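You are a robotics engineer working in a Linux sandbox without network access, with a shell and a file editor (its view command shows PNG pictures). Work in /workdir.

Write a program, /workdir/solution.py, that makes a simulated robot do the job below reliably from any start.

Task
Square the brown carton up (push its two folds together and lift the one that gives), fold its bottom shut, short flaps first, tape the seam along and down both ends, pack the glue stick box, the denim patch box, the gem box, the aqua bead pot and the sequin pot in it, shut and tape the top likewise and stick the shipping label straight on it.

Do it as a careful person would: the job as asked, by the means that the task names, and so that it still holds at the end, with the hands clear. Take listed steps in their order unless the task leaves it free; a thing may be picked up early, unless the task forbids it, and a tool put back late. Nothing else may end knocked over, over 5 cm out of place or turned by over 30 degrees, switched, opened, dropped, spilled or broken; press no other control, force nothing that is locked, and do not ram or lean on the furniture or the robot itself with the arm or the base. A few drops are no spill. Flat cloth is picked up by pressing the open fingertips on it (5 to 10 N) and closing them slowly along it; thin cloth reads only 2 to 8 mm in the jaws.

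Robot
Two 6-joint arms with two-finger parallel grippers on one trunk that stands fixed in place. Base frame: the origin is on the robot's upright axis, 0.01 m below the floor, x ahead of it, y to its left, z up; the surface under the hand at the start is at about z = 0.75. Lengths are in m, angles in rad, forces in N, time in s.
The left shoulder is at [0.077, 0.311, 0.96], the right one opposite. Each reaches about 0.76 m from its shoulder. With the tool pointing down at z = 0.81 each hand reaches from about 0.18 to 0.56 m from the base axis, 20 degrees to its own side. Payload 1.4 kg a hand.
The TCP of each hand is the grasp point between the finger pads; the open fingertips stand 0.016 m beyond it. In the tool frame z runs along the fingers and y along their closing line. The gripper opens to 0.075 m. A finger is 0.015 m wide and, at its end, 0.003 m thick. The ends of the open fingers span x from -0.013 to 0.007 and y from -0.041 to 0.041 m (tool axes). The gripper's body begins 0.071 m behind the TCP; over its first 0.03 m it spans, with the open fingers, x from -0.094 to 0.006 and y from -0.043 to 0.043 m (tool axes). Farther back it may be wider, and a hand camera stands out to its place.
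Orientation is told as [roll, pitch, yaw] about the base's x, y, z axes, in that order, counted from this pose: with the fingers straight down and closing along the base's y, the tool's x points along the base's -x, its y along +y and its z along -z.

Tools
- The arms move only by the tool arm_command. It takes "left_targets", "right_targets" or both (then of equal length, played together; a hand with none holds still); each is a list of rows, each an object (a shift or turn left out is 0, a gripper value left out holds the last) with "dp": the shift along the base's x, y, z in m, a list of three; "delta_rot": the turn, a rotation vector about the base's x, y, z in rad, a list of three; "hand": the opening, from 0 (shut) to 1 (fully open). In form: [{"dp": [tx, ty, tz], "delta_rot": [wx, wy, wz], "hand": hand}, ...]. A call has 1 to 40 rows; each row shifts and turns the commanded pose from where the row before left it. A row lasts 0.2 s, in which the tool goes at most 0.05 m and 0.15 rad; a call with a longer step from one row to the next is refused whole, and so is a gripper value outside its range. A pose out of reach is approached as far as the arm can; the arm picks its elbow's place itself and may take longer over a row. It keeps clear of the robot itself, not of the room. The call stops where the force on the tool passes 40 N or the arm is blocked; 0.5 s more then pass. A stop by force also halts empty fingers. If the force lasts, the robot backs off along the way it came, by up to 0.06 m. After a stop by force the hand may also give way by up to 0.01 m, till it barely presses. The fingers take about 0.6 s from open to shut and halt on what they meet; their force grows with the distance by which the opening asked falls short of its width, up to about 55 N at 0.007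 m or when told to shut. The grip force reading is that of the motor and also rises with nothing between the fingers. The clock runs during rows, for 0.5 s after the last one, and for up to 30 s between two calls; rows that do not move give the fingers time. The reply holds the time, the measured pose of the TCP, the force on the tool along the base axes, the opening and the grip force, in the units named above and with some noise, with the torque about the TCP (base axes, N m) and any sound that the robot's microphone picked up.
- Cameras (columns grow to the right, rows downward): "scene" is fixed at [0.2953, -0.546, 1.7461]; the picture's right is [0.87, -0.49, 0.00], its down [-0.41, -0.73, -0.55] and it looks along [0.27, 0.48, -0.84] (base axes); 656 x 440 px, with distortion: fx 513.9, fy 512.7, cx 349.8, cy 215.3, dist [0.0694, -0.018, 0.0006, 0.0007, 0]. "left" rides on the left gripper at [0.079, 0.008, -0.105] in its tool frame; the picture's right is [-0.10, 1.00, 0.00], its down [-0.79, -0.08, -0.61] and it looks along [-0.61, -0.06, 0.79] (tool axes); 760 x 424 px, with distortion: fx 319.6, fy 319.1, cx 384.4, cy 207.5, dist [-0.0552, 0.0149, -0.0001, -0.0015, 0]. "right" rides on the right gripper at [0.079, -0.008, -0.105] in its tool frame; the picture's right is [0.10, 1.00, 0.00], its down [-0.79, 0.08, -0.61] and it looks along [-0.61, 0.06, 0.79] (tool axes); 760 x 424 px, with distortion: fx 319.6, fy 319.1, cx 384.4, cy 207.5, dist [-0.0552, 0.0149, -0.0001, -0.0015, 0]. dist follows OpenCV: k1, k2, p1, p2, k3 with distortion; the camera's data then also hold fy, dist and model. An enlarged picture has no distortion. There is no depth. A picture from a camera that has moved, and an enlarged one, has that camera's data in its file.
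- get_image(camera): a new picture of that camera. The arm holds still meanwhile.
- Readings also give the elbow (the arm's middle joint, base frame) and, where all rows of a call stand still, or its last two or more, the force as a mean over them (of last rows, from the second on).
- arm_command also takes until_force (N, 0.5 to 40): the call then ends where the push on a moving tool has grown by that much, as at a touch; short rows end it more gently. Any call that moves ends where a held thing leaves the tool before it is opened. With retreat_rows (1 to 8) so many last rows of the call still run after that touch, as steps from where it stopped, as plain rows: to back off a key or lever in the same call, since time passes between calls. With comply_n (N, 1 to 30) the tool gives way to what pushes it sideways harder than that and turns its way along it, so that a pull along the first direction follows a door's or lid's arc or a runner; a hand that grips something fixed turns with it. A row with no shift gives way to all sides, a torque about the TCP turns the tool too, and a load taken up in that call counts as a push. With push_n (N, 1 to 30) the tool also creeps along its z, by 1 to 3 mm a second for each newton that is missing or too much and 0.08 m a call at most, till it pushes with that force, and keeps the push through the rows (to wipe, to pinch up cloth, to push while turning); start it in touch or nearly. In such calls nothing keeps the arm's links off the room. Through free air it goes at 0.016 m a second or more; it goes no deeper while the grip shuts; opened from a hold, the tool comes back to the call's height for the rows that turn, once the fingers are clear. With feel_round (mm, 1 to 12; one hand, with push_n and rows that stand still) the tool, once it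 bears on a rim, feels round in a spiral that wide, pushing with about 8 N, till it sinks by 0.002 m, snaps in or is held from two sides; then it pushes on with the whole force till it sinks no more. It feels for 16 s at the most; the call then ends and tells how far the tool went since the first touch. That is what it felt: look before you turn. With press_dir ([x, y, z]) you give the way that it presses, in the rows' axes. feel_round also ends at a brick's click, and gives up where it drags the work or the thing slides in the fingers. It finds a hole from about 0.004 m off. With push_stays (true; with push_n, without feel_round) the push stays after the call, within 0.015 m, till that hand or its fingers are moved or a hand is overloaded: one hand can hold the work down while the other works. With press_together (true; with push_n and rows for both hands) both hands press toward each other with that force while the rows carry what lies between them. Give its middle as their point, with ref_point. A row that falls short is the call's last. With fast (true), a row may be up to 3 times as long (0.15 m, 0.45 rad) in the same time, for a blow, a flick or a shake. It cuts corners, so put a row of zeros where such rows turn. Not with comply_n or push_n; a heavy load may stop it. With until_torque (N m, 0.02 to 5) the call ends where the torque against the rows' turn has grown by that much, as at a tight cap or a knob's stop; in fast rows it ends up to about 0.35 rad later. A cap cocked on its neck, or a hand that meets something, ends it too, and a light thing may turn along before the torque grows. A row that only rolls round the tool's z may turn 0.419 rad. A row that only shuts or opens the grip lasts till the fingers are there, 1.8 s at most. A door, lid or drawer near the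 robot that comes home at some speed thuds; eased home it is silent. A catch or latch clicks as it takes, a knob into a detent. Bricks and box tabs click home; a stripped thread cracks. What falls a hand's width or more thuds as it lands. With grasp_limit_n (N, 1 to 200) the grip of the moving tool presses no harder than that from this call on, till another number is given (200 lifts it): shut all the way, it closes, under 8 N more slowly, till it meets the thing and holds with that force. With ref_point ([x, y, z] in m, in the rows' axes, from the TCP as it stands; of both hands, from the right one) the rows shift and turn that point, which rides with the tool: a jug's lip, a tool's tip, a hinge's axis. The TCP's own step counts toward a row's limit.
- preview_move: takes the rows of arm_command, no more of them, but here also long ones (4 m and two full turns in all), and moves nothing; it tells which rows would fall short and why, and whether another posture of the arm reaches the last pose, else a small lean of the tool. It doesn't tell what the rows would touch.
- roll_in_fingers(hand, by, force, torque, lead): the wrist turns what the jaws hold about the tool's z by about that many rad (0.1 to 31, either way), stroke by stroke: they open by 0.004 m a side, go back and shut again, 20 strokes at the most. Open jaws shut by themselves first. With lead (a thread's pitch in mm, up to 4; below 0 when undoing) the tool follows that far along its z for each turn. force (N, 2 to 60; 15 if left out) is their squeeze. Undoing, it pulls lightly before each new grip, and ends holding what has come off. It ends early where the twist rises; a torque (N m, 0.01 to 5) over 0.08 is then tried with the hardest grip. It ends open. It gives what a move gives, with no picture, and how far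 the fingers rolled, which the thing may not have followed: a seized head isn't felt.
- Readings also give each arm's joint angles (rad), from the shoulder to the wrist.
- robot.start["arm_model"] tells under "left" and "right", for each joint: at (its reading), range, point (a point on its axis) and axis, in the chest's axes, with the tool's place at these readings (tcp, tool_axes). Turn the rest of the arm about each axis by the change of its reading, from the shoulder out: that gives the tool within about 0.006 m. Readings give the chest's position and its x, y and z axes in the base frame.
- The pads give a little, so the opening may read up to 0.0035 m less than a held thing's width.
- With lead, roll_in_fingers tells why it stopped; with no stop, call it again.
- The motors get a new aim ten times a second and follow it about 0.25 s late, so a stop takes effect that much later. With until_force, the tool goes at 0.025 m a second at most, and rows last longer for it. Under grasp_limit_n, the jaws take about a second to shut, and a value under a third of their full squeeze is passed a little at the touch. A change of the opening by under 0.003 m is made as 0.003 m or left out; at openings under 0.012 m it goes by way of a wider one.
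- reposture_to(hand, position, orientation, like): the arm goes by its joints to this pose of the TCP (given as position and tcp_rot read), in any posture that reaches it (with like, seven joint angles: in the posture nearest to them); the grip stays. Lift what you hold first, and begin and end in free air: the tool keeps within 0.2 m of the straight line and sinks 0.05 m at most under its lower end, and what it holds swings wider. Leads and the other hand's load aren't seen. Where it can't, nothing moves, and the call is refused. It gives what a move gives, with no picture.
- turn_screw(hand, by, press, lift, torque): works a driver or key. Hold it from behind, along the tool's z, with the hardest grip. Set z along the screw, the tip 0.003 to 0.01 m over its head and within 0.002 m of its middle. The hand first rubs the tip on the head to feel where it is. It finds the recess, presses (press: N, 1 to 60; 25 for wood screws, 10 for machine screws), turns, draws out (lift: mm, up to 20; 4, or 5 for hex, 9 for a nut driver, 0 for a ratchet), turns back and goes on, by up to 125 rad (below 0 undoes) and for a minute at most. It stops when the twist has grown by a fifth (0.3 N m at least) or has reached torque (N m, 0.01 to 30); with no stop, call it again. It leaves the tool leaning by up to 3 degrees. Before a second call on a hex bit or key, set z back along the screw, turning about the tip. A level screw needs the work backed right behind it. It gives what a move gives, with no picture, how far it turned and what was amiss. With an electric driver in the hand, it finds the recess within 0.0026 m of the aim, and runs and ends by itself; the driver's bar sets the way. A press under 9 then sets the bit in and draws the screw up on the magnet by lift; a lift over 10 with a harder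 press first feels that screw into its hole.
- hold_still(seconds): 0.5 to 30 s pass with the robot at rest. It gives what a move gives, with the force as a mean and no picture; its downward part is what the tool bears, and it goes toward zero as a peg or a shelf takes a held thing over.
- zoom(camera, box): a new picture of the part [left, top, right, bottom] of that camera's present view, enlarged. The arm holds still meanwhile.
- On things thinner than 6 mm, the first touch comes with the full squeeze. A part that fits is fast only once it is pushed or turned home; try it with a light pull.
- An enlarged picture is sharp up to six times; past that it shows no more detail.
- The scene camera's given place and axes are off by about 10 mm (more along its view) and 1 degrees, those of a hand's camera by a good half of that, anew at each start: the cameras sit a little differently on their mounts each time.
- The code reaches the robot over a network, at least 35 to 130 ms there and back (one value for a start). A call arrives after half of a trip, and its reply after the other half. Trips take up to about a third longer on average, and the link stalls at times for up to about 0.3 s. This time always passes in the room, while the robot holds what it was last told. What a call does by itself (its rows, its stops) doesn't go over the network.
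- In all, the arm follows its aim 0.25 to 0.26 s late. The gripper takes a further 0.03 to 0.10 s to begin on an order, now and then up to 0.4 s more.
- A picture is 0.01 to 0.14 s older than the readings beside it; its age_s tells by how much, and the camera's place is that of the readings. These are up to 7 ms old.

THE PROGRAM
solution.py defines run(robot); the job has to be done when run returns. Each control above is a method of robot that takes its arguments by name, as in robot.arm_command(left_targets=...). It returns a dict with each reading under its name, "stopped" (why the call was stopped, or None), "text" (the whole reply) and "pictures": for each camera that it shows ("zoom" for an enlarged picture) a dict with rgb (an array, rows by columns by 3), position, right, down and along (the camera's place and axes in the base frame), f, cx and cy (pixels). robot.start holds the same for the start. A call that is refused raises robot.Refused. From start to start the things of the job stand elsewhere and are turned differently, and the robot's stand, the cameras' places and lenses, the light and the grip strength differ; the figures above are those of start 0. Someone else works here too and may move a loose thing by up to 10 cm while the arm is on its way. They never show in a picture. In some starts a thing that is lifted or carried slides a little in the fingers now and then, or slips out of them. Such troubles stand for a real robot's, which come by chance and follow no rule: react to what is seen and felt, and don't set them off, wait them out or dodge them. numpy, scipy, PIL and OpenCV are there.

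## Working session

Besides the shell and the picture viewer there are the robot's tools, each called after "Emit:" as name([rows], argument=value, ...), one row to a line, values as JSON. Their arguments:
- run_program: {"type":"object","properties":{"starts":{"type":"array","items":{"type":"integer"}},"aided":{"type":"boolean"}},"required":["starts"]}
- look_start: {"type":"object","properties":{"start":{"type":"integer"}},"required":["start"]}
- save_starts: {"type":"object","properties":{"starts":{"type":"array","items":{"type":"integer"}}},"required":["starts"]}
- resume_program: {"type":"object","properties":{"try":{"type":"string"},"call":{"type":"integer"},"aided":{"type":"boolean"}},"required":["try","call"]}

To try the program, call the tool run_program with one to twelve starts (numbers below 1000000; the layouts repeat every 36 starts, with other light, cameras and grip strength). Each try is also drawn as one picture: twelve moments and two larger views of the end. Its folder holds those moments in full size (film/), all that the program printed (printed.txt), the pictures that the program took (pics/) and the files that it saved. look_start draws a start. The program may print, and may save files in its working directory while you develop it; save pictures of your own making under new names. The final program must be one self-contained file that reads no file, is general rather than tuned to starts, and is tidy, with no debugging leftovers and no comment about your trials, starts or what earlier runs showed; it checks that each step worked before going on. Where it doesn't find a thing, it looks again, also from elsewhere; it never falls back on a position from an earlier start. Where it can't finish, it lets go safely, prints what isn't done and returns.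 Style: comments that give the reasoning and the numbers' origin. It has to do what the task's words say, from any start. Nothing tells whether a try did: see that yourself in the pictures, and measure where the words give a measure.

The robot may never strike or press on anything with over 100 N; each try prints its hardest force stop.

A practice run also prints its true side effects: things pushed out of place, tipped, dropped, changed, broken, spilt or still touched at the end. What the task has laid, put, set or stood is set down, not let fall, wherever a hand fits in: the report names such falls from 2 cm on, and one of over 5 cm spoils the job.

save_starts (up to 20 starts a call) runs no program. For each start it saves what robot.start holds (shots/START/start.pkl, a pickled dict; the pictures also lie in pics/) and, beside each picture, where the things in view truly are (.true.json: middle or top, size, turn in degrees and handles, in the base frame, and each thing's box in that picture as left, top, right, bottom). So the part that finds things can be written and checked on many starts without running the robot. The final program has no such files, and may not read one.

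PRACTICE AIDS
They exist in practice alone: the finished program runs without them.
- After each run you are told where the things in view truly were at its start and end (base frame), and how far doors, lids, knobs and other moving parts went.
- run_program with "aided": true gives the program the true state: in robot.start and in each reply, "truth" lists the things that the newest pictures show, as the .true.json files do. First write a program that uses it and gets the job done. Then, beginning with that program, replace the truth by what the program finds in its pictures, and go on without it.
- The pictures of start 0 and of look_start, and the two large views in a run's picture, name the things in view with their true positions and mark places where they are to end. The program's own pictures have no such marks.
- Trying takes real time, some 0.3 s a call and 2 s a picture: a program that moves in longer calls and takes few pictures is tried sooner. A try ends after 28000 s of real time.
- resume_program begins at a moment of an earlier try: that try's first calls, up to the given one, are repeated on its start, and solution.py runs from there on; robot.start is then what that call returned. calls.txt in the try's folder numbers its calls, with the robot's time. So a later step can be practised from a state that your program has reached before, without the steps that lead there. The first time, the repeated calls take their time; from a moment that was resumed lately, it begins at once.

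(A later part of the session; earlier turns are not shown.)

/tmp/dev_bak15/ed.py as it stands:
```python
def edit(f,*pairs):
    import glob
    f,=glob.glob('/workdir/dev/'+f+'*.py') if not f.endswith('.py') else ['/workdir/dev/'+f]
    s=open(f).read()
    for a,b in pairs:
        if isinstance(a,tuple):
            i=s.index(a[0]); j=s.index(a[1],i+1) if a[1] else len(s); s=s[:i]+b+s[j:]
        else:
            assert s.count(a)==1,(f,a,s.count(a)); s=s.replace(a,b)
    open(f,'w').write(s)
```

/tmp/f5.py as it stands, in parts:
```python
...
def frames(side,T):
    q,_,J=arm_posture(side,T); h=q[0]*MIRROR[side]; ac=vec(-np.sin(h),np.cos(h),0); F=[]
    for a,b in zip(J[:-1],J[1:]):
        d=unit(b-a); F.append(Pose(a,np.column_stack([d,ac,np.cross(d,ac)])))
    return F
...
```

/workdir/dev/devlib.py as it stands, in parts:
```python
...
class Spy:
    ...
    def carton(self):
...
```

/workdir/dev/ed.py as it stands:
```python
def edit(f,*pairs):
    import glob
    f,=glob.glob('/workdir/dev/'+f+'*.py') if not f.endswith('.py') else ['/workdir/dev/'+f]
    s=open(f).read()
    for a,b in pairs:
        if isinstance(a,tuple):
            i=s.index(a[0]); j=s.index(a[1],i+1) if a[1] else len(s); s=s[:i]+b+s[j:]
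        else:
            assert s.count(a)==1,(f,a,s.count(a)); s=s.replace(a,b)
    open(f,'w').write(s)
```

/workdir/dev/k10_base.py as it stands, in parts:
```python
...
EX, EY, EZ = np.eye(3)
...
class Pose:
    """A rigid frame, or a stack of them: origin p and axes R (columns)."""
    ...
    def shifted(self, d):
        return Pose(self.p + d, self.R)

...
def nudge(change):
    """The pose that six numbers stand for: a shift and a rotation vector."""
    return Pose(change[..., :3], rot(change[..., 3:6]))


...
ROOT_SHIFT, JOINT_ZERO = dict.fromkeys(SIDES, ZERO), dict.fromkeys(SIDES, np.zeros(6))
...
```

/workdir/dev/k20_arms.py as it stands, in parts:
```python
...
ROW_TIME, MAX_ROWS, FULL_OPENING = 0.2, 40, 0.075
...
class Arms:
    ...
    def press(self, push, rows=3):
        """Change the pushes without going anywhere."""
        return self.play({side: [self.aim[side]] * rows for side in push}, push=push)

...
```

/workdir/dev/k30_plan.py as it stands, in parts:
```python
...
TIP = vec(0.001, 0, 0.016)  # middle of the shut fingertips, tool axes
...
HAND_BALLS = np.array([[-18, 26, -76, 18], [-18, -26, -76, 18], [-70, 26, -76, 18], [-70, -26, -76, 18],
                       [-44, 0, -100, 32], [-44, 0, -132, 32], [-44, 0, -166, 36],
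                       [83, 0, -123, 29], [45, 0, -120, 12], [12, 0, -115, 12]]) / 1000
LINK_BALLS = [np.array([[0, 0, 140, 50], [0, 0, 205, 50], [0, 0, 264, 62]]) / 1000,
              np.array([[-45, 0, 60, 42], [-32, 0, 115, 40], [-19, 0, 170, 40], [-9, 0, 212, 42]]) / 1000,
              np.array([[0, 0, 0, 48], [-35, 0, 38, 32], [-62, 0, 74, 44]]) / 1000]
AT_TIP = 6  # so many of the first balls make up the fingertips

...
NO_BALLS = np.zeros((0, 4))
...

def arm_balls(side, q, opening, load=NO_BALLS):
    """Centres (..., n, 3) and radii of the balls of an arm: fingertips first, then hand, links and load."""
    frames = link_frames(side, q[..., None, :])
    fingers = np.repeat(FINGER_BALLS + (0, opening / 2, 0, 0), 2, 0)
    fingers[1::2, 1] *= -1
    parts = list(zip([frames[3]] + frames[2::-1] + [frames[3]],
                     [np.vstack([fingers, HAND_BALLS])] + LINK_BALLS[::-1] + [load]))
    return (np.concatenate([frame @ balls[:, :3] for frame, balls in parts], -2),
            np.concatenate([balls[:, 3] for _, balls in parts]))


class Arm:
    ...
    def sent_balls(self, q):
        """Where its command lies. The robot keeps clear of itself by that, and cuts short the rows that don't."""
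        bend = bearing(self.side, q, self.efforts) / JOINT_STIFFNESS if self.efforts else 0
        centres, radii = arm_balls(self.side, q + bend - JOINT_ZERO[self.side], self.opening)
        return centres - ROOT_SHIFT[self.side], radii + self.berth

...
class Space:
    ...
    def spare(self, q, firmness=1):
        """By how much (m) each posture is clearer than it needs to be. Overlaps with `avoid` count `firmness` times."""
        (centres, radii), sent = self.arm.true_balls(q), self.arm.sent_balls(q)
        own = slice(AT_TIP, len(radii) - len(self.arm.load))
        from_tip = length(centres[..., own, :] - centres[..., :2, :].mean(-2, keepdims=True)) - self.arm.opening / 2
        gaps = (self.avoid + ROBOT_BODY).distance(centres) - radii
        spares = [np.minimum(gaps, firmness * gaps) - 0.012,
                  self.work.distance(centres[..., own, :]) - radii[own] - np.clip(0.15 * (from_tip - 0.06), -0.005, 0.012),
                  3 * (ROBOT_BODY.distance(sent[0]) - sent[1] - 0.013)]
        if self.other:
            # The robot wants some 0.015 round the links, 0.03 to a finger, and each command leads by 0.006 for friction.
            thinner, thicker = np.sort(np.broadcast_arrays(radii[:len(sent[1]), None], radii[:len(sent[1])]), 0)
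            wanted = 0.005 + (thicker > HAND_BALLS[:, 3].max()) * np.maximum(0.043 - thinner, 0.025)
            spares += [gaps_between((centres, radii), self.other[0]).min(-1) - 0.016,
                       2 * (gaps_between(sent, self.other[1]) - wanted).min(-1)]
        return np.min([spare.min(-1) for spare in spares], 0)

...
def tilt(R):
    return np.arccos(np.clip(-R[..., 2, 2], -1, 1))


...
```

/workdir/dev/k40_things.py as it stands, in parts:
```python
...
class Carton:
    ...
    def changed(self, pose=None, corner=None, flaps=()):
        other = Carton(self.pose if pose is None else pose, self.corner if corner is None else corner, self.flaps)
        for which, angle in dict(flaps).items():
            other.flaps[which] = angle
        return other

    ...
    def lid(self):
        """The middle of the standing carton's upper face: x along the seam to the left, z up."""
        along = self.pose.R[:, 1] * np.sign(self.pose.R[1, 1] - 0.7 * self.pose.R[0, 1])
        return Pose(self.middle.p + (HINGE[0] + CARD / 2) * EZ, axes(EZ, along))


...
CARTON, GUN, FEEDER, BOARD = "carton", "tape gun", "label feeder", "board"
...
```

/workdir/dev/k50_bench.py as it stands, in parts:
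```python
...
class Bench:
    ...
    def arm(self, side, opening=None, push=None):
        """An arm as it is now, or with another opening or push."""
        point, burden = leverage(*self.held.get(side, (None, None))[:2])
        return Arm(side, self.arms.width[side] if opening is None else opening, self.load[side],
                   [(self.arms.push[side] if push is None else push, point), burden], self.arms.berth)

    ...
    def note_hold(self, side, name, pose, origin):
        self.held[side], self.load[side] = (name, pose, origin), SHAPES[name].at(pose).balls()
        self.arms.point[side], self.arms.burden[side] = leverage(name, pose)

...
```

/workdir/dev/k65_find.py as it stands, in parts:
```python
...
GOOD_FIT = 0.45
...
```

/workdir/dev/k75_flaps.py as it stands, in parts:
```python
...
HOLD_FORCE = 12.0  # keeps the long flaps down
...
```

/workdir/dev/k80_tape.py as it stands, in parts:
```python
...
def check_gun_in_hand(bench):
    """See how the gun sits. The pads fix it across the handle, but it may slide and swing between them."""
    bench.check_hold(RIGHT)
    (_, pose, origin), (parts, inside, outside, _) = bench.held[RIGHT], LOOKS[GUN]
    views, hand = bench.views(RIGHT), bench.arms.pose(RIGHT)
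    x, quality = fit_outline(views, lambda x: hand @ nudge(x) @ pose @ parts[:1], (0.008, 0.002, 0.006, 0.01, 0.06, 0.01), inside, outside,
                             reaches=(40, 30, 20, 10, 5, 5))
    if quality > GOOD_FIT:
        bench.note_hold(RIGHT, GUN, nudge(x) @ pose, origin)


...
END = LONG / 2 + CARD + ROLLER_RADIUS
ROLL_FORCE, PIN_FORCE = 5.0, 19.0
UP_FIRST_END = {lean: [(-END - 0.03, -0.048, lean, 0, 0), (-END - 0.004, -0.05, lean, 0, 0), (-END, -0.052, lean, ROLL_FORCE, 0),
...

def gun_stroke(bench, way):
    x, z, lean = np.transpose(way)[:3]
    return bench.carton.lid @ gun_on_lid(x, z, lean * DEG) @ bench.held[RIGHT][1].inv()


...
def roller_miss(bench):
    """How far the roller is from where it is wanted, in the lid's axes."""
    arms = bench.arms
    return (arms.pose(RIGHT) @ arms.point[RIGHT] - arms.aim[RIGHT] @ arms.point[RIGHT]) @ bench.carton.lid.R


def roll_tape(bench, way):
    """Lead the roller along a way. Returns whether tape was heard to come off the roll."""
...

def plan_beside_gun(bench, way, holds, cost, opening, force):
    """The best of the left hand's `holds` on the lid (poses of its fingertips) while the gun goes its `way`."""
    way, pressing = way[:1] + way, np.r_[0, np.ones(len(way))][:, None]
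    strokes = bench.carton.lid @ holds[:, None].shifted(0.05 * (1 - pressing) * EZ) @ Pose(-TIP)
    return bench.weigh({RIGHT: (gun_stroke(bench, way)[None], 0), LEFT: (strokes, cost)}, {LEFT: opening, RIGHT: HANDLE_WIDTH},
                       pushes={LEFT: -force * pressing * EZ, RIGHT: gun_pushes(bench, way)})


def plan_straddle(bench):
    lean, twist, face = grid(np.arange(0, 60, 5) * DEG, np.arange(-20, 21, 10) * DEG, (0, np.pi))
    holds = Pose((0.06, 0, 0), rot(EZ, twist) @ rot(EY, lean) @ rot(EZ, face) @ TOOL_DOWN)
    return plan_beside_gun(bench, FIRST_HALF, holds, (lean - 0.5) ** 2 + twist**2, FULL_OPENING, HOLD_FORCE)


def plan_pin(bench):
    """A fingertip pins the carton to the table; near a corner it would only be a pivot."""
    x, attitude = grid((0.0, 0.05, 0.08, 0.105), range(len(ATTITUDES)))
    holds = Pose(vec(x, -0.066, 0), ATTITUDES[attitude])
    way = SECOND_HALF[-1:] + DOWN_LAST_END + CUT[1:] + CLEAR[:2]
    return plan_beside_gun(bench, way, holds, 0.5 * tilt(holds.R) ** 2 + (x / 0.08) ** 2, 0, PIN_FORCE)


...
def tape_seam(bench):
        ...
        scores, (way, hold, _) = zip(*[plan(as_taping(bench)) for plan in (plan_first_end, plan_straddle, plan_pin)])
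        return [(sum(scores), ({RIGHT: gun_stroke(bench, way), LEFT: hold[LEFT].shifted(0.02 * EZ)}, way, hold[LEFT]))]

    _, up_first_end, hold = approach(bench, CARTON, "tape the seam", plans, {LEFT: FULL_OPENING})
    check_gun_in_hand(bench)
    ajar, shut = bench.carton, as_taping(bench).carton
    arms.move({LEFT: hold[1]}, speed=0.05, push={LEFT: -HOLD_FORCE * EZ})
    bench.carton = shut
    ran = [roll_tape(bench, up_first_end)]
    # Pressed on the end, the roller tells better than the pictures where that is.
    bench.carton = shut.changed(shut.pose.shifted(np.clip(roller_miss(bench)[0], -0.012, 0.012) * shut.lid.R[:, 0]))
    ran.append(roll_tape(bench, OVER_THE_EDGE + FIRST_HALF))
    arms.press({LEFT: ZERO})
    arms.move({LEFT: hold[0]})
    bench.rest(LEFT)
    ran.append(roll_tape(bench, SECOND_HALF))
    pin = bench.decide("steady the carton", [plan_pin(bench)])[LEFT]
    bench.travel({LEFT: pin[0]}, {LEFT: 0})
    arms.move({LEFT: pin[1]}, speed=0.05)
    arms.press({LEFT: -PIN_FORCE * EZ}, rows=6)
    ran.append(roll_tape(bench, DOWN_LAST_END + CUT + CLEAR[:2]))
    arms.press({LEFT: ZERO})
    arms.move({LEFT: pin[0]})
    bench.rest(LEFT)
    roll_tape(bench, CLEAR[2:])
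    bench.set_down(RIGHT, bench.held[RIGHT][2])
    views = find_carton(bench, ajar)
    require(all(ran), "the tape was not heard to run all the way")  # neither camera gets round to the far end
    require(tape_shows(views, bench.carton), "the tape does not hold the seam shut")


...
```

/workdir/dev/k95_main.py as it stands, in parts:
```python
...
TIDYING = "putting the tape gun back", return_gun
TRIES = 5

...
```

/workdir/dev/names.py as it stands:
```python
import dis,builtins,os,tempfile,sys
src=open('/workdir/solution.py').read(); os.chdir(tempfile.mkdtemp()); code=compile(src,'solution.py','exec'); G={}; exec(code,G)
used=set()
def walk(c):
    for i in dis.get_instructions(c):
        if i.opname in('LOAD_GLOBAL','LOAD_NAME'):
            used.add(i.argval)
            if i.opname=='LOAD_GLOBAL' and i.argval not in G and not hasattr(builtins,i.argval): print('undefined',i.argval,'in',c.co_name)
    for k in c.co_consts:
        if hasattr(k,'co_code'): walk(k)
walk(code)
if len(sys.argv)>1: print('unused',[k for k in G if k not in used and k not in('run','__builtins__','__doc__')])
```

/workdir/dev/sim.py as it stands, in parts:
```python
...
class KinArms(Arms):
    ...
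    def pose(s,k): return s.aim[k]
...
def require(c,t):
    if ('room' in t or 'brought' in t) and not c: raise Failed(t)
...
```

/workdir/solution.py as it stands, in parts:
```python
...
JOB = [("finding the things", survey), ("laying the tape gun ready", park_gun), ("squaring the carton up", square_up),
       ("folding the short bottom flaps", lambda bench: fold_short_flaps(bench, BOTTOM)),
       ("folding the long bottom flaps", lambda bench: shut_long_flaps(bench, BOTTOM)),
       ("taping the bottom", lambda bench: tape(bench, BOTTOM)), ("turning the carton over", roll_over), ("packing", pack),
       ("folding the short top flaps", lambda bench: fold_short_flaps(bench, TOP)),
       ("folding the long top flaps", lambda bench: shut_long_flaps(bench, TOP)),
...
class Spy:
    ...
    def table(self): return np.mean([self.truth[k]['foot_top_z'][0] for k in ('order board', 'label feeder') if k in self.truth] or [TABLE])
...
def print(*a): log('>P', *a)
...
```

```bash
cd /workdir && sed -n '976,984p;1174,1180p;1216,1223p' runs/069_start49/log.txt | cut -c1-250; grep -l "left the tool" runs/06[0-9]_*/log.txt | while read f; do grep -h "^>P.*left the tool" $f | sed -E "s|^>P While|$(basename $(dirname $f))|; s/a move was cut short .stopped in//; s/: the held.*//"; done
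```

```text
#941 hold t=2028.9 | L[0.269 0.464 1.02 ] e[-1  4  0] r[0 0 0] F[ 2 -1 -4] w74.9 | R[ 0.373 -0.536  0.815] e[-2  3 -4] r[1 1 0] F[ 8 -4 -1] w49.9
- #942 locate tape gun True [-4 -2  0] -1
#943 arm_ t=2030.4 | R[ 0.374 -0.537  0.795] e[-1  1  0] r[0 0 0] F[1 0 4] w49.9
#944 arm_ t=2032.0 | R[ 0.372 -0.537  0.76 ] e[-3  2  0] r[0 1 0] F[1 1 4] w49.9
#945 arm_ t=2033.1 | R[ 0.374 -0.538  0.759] e[-1  1  0] r[0 0 0] F[2 0 5] w21.8
#946 arm_ t=2035.6 | R[ 0.376 -0.548  0.816] e[ 1 -9 12] r[-3  0  0] F[ 0  0 -1] w0.0  !! stopped in row 7 (right hand): the held thing left the tool; the commanded pose is now the measured one
>P While taping the top: a move was cut short (stopped in row 7 (right hand): the held thing left the tool; the commanded pose is now the measured one).
#947 arm_ t=2036.8 | L[0.27  0.463 1.02 ] e[0 3 0] r[0 0 0] F[0 0 0] w74.9
#948 repo t=2037.5 | L[0.27  0.463 1.02 ] e[ 1 -1  0] r[0 0 0] F[1 0 0] w74.9
#1116 arm_ t=2353.0 | R[ 0.376 -0.532  0.792] e[-2  3 -5] r[0 1 0] F[ 8 -4 -2] w49.9
#1117 arm_ t=2353.9 | R[ 0.377 -0.536  0.797] e[ 0 -2 -1] r[0 0 0] F[ 7 -4 -2] w49.9
#1118 arm_ t=2355.5 | R[ 0.374 -0.538  0.764] e[0 1 1] r[0 0 0] F[1 2 5] w49.6
#1119 arm_ t=2356.7 | R[ 0.375 -0.539  0.762] e[1 0 0] r[0 0 0] F[0 3 5] w21.8
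#1120 arm_ t=2359.3 | R[ 0.378 -0.551  0.815] e[  4 -11   8] r[-3  0  0] F[ 0  0 -1] w0.0 C[0.513, 0.027, 0.791] y-44 t90  !! stopped in row 7 (right hand): the held thing left the tool; the commanded pose is now the measured one
>P While putting the tape gun back: a move was cut short (stopped in row 7 (right hand): the held thing left the tool; the commanded pose is now the measured one).
#1121 arm_ t=2360.4 | L[0.267 0.455 1.018] e[-3 -5 -2] r[0 1 0] F[0 0 0] w74.9
#1151 arm_ t=2405.3 | R[ 0.376 -0.531  0.795] e[-1 -1 -2] r[0 0 0] F[1 0 0] w49.9
#1152 arm_ t=2406.2 | R[ 0.375 -0.529  0.796] e[-2  1 -2] r[ 0  1 -1] F[ 2  0 -1] w49.9
#1153 arm_ t=2407.2 | R[ 0.376 -0.529  0.797] e[-1  1  0] r[ 0  0 -1] F[ 4 -3 -3] w49.9
#1154 arm_ t=2408.8 | R[ 0.374 -0.534  0.764] e[2 1 2] r[0 0 0] F[2 1 4] w49.9
#1155 arm_ t=2409.9 | R[ 0.375 -0.534  0.763] e[2 1 1] r[0 0 0] F[2 0 4] w21.8
#1156 arm_ t=2412.4 | R[ 0.376 -0.544  0.817] e[ 4 -9 10] r[-2  0  0] F[ 1  0 -1] w0.0  !! stopped in row 7 (right hand): the held thing left the tool; the commanded pose is now the measured one
>P While putting the tape gun back: a move was cut short (stopped in row 7 (right hand): the held thing left the tool; the commanded pose is now the measured one).
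#1157 arm_ t=2413.6 | L[0.269 0.459 1.019] e[-1 -1 -1] r[0 1 0] F[1 0 1] w74.9
067_start29 packing:  row 7 (left hand)
068_start30 laying the tape gun ready:  row 6 (right hand)
069_start49 taping the top:  row 7 (right hand)
069_start49 putting the tape gun back:  row 7 (right hand)
069_start49 putting the tape gun back:  row 7 (right hand)
069_start52 packing:  row 6 (left hand)
```

```bash
cd /workdir && cat > /tmp/e.py <<'EOF'
exec(open('/workdir/dev/ed.py').read())
edit('k30',
("AT_TIP = 6 ", "ELBOW_ROOM = np.array([[-58, 0, 33, 64]]) / 1000  # on top of the forearm, where preview_move wants more room than that\nAT_TIP = 6 "),
("def arm_balls(side, q, opening, load=NO_BALLS):", "def arm_balls(side, q, opening, load=NO_BALLS, on_forearm=NO_BALLS):"),
("""    parts = list(zip([frames[3]] + frames[2::-1] + [frames[3]],
                     [np.vstack([fingers, HAND_BALLS])] + LINK_BALLS[::-1] + [load]))""",
"""    parts = [(frames[3], np.vstack([fingers, HAND_BALLS])), *zip(frames[2::-1], LINK_BALLS[::-1]),
             (frames[1], on_forearm), (frames[3], load)]"""),
("q + bend - JOINT_ZERO[self.side], self.opening)", "q + bend - JOINT_ZERO[self.side], self.opening, on_forearm=ELBOW_ROOM)"),
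("np.sort(np.broadcast_arrays(radii[:len(sent[1]), None], radii[:len(sent[1])]), 0)", "np.sort(np.broadcast_arrays(sent[1][:, None], sent[1]), 0) - self.arm.berth"))
edit('k80',
("""    if quality > GOOD_FIT:
        bench.note_hold(RIGHT, GUN, nudge(x) @ pose, origin)""",
"""    require(quality > GOOD_FIT, "the tape gun has slid in the fingers")
    bench.note_hold(RIGHT, GUN, nudge(x) @ pose, origin)"""),
(("ROLL_FORCE, PIN_FORCE = 5.0", "def gun_stroke"),
'''ROLL_FORCE = 5.0
UP_FIRST_END = {lean: [(-END - 0.03, -0.048, lean, 0, 0), (-END - 0.004, -0.05, lean, 0, 0), (-END, -0.052, lean, ROLL_FORCE, 0),
                       (-END, -0.01, lean, ROLL_FORCE, 0)] for lean in (40, 28, 16)}  # more upright, the roll clears a low thing
OVER_THE_EDGE = [(-END, -0.008, 32, 0, 0), (-END + 0.002, 0.016, 25, 0, 0)]
FIRST_HALF = [(-0.112, 0.016, 10, 0, 0), (-0.111, 0.0125, 10, 0, -ROLL_FORCE), (-0.015, 0.0125, 10, 0, -ROLL_FORCE)]
SECOND_HALF = [(0.05, 0.0125, 10, 0, -ROLL_FORCE), (0.118, 0.0125, 0, 0, -ROLL_FORCE), (0.118, 0.0125, 0, 0, 0)]
ROUND_THE_EDGE = [(END + 0.006, 0.016, -30, 0, 0), (END + 0.007, 0.0, -43, 0, 0)]
DOWN_LAST_END = [(END + 0.008, -0.012, -54, 0, 0), (END, -0.012, -54, 0, 0), (END, -0.012, -54, -ROLL_FORCE, 0),
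                 (END, -0.062, -54, -ROLL_FORCE, 0)]
CUT = [(END, -0.07, -50, -2, 0), (END + 0.006, -0.07, -22, -2, 0)]
CLEAR = [(END + 0.03, -0.06, -22, 0, 0), (END + 0.03, 0.045, -12, 0, 0)]
BACK_OVER = [(0.0, 0.05, 15, 0, 0)]
# Meanwhile the left hand pins the carton with so many newtons. The harder it does, the nearer its elbow comes to the gun.
PINNED = (ROUND_THE_EDGE, 8.0), (DOWN_LAST_END + CUT, 19.0), (CLEAR, 8.0)


'''),
("""def plan_beside_gun(bench, way, holds, cost, opening, force):""", """def plan_beside_gun(bench, way, forces, holds, cost, opening):"""),
('''(poses of its fingertips) while the gun goes its `way`."""
    way, pressing = way[:1] + way, np.r_[0, np.ones(len(way))][:, None]
    strokes = bench.carton.lid @ holds[:, None].shifted(0.05 * (1 - pressing) * EZ) @ Pose(-TIP)''',
'''(poses of its fingertips) to press with `forces` while the gun goes its `way`."""
    way, forces = way[:1] + way, np.r_[0, np.broadcast_to(forces, len(way))][:, None]
    strokes = bench.carton.lid @ holds[:, None].shifted(0.05 * (forces == 0) * EZ) @ Pose(-TIP)'''),
("{LEFT: -force * pressing * EZ,", "{LEFT: -forces * EZ,"),
("plan_beside_gun(bench, FIRST_HALF, holds, (lean - 0.5) ** 2 + twist**2, FULL_OPENING, HOLD_FORCE)", "plan_beside_gun(bench, FIRST_HALF, HOLD_FORCE, holds, (lean - 0.5) ** 2 + twist**2, FULL_OPENING)"),
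("""    way = SECOND_HALF[-1:] + DOWN_LAST_END + CUT[1:] + CLEAR[:2]
    return plan_beside_gun(bench, way, holds, 0.5 * tilt(holds.R) ** 2 + (x / 0.08) ** 2, 0, PIN_FORCE)""",
"""    way, forces = zip((SECOND_HALF[-1], PINNED[0][1]), *[(point, force) for part, force in PINNED for point in part])
    return plan_beside_gun(bench, way, forces, holds, 0.5 * tilt(holds.R) ** 2 + (x / 0.08) ** 2, 0)"""),
("""    ran = [roll_tape(bench, up_first_end)]
    # Pressed on the end, the roller tells better than the pictures where that is.
    bench.carton = shut.changed(shut.pose.shifted(np.clip(roller_miss(bench)[0], -0.012, 0.012) * shut.lid.R[:, 0]))
""",
"""    roll_tape(bench, up_first_end[:-1])
    low_miss = roller_miss(bench)[0]
    ran = [roll_tape(bench, up_first_end[-1:])]
    # Pressed on the end, the roller tells better than the pictures where that is, unless it has rolled over the edge.
    miss = np.clip(min(roller_miss(bench)[0], low_miss + 0.003), -0.012, 0.012)
    bench.carton = shut.changed(shut.pose.shifted(miss * shut.lid.R[:, 0]))
"""),
("""    arms.press({LEFT: -PIN_FORCE * EZ}, rows=6)
    ran.append(roll_tape(bench, DOWN_LAST_END + CUT + CLEAR[:2]))
""",
"""    heard = []
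    for part, force in PINNED:
        arms.press({LEFT: -force * EZ}, rows=4)
        heard.append(roll_tape(bench, part))
    ran.append(any(heard))
"""),
("roll_tape(bench, CLEAR[2:])", "roll_tape(bench, BACK_OVER)"))
edit('k95',("TRIES = 5","TRIES = 7"))
EOF
python3 /tmp/e.py; grep -n "PIN_FORCE\|CLEAR\b\|arm_balls" dev/k*.py dev/sim.py dev/stubs.py dev/devlib.py /tmp/w.py | cut -c1-140; cat /tmp/w.py; cat dev/S dev/F
```

```text
dev/k30_plan.py:79:def arm_balls(side, q, opening, load=NO_BALLS, on_forearm=NO_BALLS):
dev/k30_plan.py:98:        return arm_balls(self.side, q, self.opening, self.load)
dev/k30_plan.py:103:        centres, radii = arm_balls(self.side, q + bend - JOINT_ZERO[self.side], self.opening, on_forearm=ELBOW_ROOM)
dev/k60_eyes.py:55:    own, other = [np.column_stack(arm_balls(side, view.joints[side], view.openings[side])) for side in (view.side, OTHER[
dev/k80_tape.py:74:CLEAR = [(END + 0.03, -0.06, -22, 0, 0), (END + 0.03, 0.045, -12, 0, 0)]
dev/k80_tape.py:77:PINNED = (ROUND_THE_EDGE, 8.0), (DOWN_LAST_END + CUT, 19.0), (CLEAR, 8.0)
exec(open('/workdir/dev/vw.py').read())
for d in sorted(glob.glob(f'/workdir/runs/{sys.argv[1]}_start*')):
  n,s=int(d.split('/')[-1][:3]),int(d.split('start')[1]); H=hist(n,s); E=[e for e in pickle.load(open(d+'/events.pkl','rb')) if e['kind']=='gun']
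  for e in E:
    c=unplain(e['state'])['carton']; out=[]; 
    for h in [h for h in H if h['n']>e['n'] and h['call']=='arm_command'][:int(sys.argv[2])]:
        JOINT_ZERO.update(h['offset']); ROOT_SHIFT.update(h['root'])
        A=object.__new__(Arms); A.reply=h; A.sent={k:Pose(*v) for k,v in h['sent'].items()}
        heard=h.get('heard') or ''; hs='r'*heard.count('rip')+'S'*heard.count('snap')
        if not 0.02<h['right_gripper_width']<0.024: break
        if length(h['push'][RIGHT])>1:
            p=mm(c.lid.inv()@(A.pose(RIGHT)@h['point'][RIGHT])); out.append(f'{p[0]},{p[2]}{hs}')
        elif hs: out.append(hs)
    print(s,e['step'],' '.join(out))
#!/bin/bash
# S first,last layouts...   (two processes)
export OMP_NUM_THREADS=1 OPENBLAS_NUM_THREADS=1; r=$1; shift
echo "$@" | tr ' ' '\n' | xargs -P2 -n1 python3 /workdir/dev/sim.py $r 2>&1 | tee /tmp/sim.txt | sort -n -s
#!/bin/bash
# only the flagged words of a sim output
awk '{s=$1; f=0; for(i=2;i<=NF;i++){ if($i=="FAILED")f=1; if(f||$i~/!/||$i~/^\(/) s=s" "$i}; print s}' ${1:-/tmp/sim.txt} | sed 's/0\./\./g; s/|//g' | sort -n
```

```bash
cd /workdir && python3 /tmp/w.py 069 8 | awk '{printf "%s %s %s %s | ", $1,$2,$3,$4} END{print ""}'; time dev/S 1,12 0 4 5 10 >/dev/null; dev/F
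```

```text
36 5 -136,-55r -136,-16r | 36 10 -138,-57rrS -139,-13rrS | 38 5 -138,-56 -138,-15rr | 38 10 -139,-54rrS -138,-9rrS | 39 5 -138,-53r -138,-13r | 39 10 -141,-53r -70,8rr | 39 10 -141,-55r -141,-12r | 40 5 -136,-58 -133,-13rr | 40 10 -139,-59r -138,-15rrS | 40 10 -172,-44r -162,-16r | 40 10 -140,-57r -140,-13rrS | 40 10 -140,-59r -140,-12rrS | 41 5 -135,-57 -135,-12rr | 41 10 -139,-59r -139,-16rrS | 41 10 -140,-59rrS -140,-13rrS | 42 5 -138,-57 -138,-15rr | 42 10 -139,-56r -138,-13r | 44 5 -139,-53r -140,-11r | 44 10 -140,-56r -139,-10r | 46 5 -137,-55r -137,-13r | 46 10 -141,-56r -141,-11r | 46 10 -139,-58r -139,-13r | 46 10 -140,-54r -140,-10r | 48 5 -137,-54r -137,-11r | 48 10 -141,-52r -141,-10r | 49 5 -137,-58 -136,-14rr | 49 10 -139,-61r -138,-15rrS | 51 5 -141,-56r -141,-17r | 51 10 -141,-58r -142,-16r | 52 5 -136,-60 -136,-17rr | 52 10 -139,-59r -138,-17r | 
0 (.44,-.08,28) (.44,-.08,43) (.40,-.04,58) (.44,-.08,43)
4 (.46,-.12,23) (.44,-.12,38) pack-denim-patch-box:6.8! pack-glue-stick-box:8.0! (.44,-.08,58) (.44,-.12,38)
5 (.44,-.08,28) (.44,-.08,43) (.42,-.00,38) (.44,-.08,43)
10 (.44,-.08,28) (.44,-.08,43) (.42,-.02,53) (.44,-.08,43)
real	3m9.814s
user	5m57.653s
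sys	0m4.059s
```

```bash
cd /workdir && python3 - <<'EOF'
exec(open('/workdir/dev/ed.py').read())
edit('k80',("(-END, -0.01, lean, ROLL_FORCE, 0)","(-END, -0.008, lean, ROLL_FORCE, 0)"))
EOF
cat > dev/final.py <<'EOF'
import glob
head = '''"""Set up a flat carton, pack it, tape it and label it.

The hands first look round, which calibrates the arms against their cameras and maps the table. Each step of JOB then
chooses its strokes from a model of the table and the arms, looks once more just before it touches anything, and checks
its result by sight, sound or the jaws' width. After a mishap the hands back off, look again and repeat the step.
Lengths are in m, angles in rad and forces in N unless a comment says otherwise.
"""
'''
src = head + ''.join(open(f).read() for f in sorted(glob.glob('/workdir/dev/k[0-9]*.py')))
compile(src, 'solution.py', 'exec')
open('/workdir/solution.py', 'w').write(src)
print(len(src.splitlines()), 'lines; longest', max(map(len, src.splitlines())))
EOF
python3 dev/final.py && python3 dev/names.py; grep -n "log(\|print(\|open(" solution.py; cat dev/dry.py | head -50
```

```text
2611 lines; longest 174
693:    def is_open(self):
1103:    tint = np.log(rgb[:, ::2] / rgb[:, 1:2])
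1402:            shade = np.log(sample(cv2.blur(view.rgb, (3, 3)), pixels, 0) + 15.0)
2560:        print(f"While {what}: {trouble}.")
2611:    print("Not done: " + ", ".join(what for what, _ in left_over) + "." if left_over else "The carton is packed, taped and labelled.")
# offline dry run of solution.py with an ideal robot (reach check only)
import sys,os,pickle,json,glob,tempfile
import numpy as np
from scipy.spatial.transform import Rotation
start=int(sys.argv[1])%36
src=open('/workdir/solution.py').read()
os.chdir(tempfile.mkdtemp())
G={'DRY':True}
exec(compile(src,'solution.py','exec'),G)
st=pickle.load(open(f'/workdir/shots/{start}/start.pkl','rb'))
truth={}
for f in glob.glob(f'/workdir/shots/{start}/pics/*.true.json'):
    d=json.load(open(f))
    for t in (d if isinstance(d,list) else d.get('things',d)): truth[t['name']]=t
class Fake:
    class Refused(Exception): pass
    def __init__(s):
        s.start=dict(st); s.start['truth']=list(truth.values()); s.r=dict(s.start); s.r['text']=''; s.r['stopped']=None
        s.P={k:G['read_pose'](st,k) for k in G['SIDES']}; s.worst=(9,)
        if G.get('RESUME'):
            h=pickle.loads(G['RESUME']); s.P={k:G['Pose'](*v) for k,v in h['sent'].items()}
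            s.start={'pictures':st['pictures'],**h['reply'],'truth':list(h['truth'].values())}; s.r={**s.start,'text':'','stopped':None}
        s.n=0
    def arm_command(s,**k):
        s.n+=1
        for side in G['SIDES']:
            for row in k.get(side+'_targets',[]):
                P=s.P[side]; s.P[side]=G['Pose'](P.p+row.get('dp',[0,0,0.]),G['rot'](row.get('delta_rot',[0,0,0.]))@P.R)
                if 'hand' in row: s.r[side+'_gripper_width']=row['hand']*.075
                m=G['margin'](side,s.P[side])
                if m<s.worst[0]: s.worst=(round(m,3),s.n,side,np.round(s.P[side].p,3))
            s.r[side+'_position']=list(s.P[side].p); s.r[side+'_tcp_rot']=list(Rotation.from_matrix(s.P[side].R@G['TOOL_DOWN']).as_euler('xyz'))
        return dict(s.r)
    def reposture_to(s,**k): return dict(s.r)
    def preview_move(s,**k): return {"text":""}
    def hold_still(s,**k): s.n+=1; return dict(s.r)
    def get_image(s,camera): s.n+=1; return {'text':'','pictures':st['pictures']}
    def zoom(s,camera,box): s.n+=1; return {'text':'','pictures':{'zoom':st['pictures'][camera]}}
G['Arms'].pose=lambda self,side: self.aim[side] if side in self.aim else G['read_pose'](self.reply,side)
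F=Fake(); G['run'](F); print(''.join(l for l in open('log.txt') if l.startswith('>')),end=''); print('dry calls',F.n,'worst margin',F.worst)
```

```bash
cd /workdir && cp solution.py dev/final_safe.py && dev/J "LAST=12; SUBST=False" 0 && python3 dev/dry.py 2 | tail -3 | cut -c1-200
```

```text
>P While finding the things: the carton can't be seen.
> GAVE UP 0
dry calls 1001 worst margin (np.float64(0.006), 104, 'right', array([ 0.246, -0.055,  1.148]))
```

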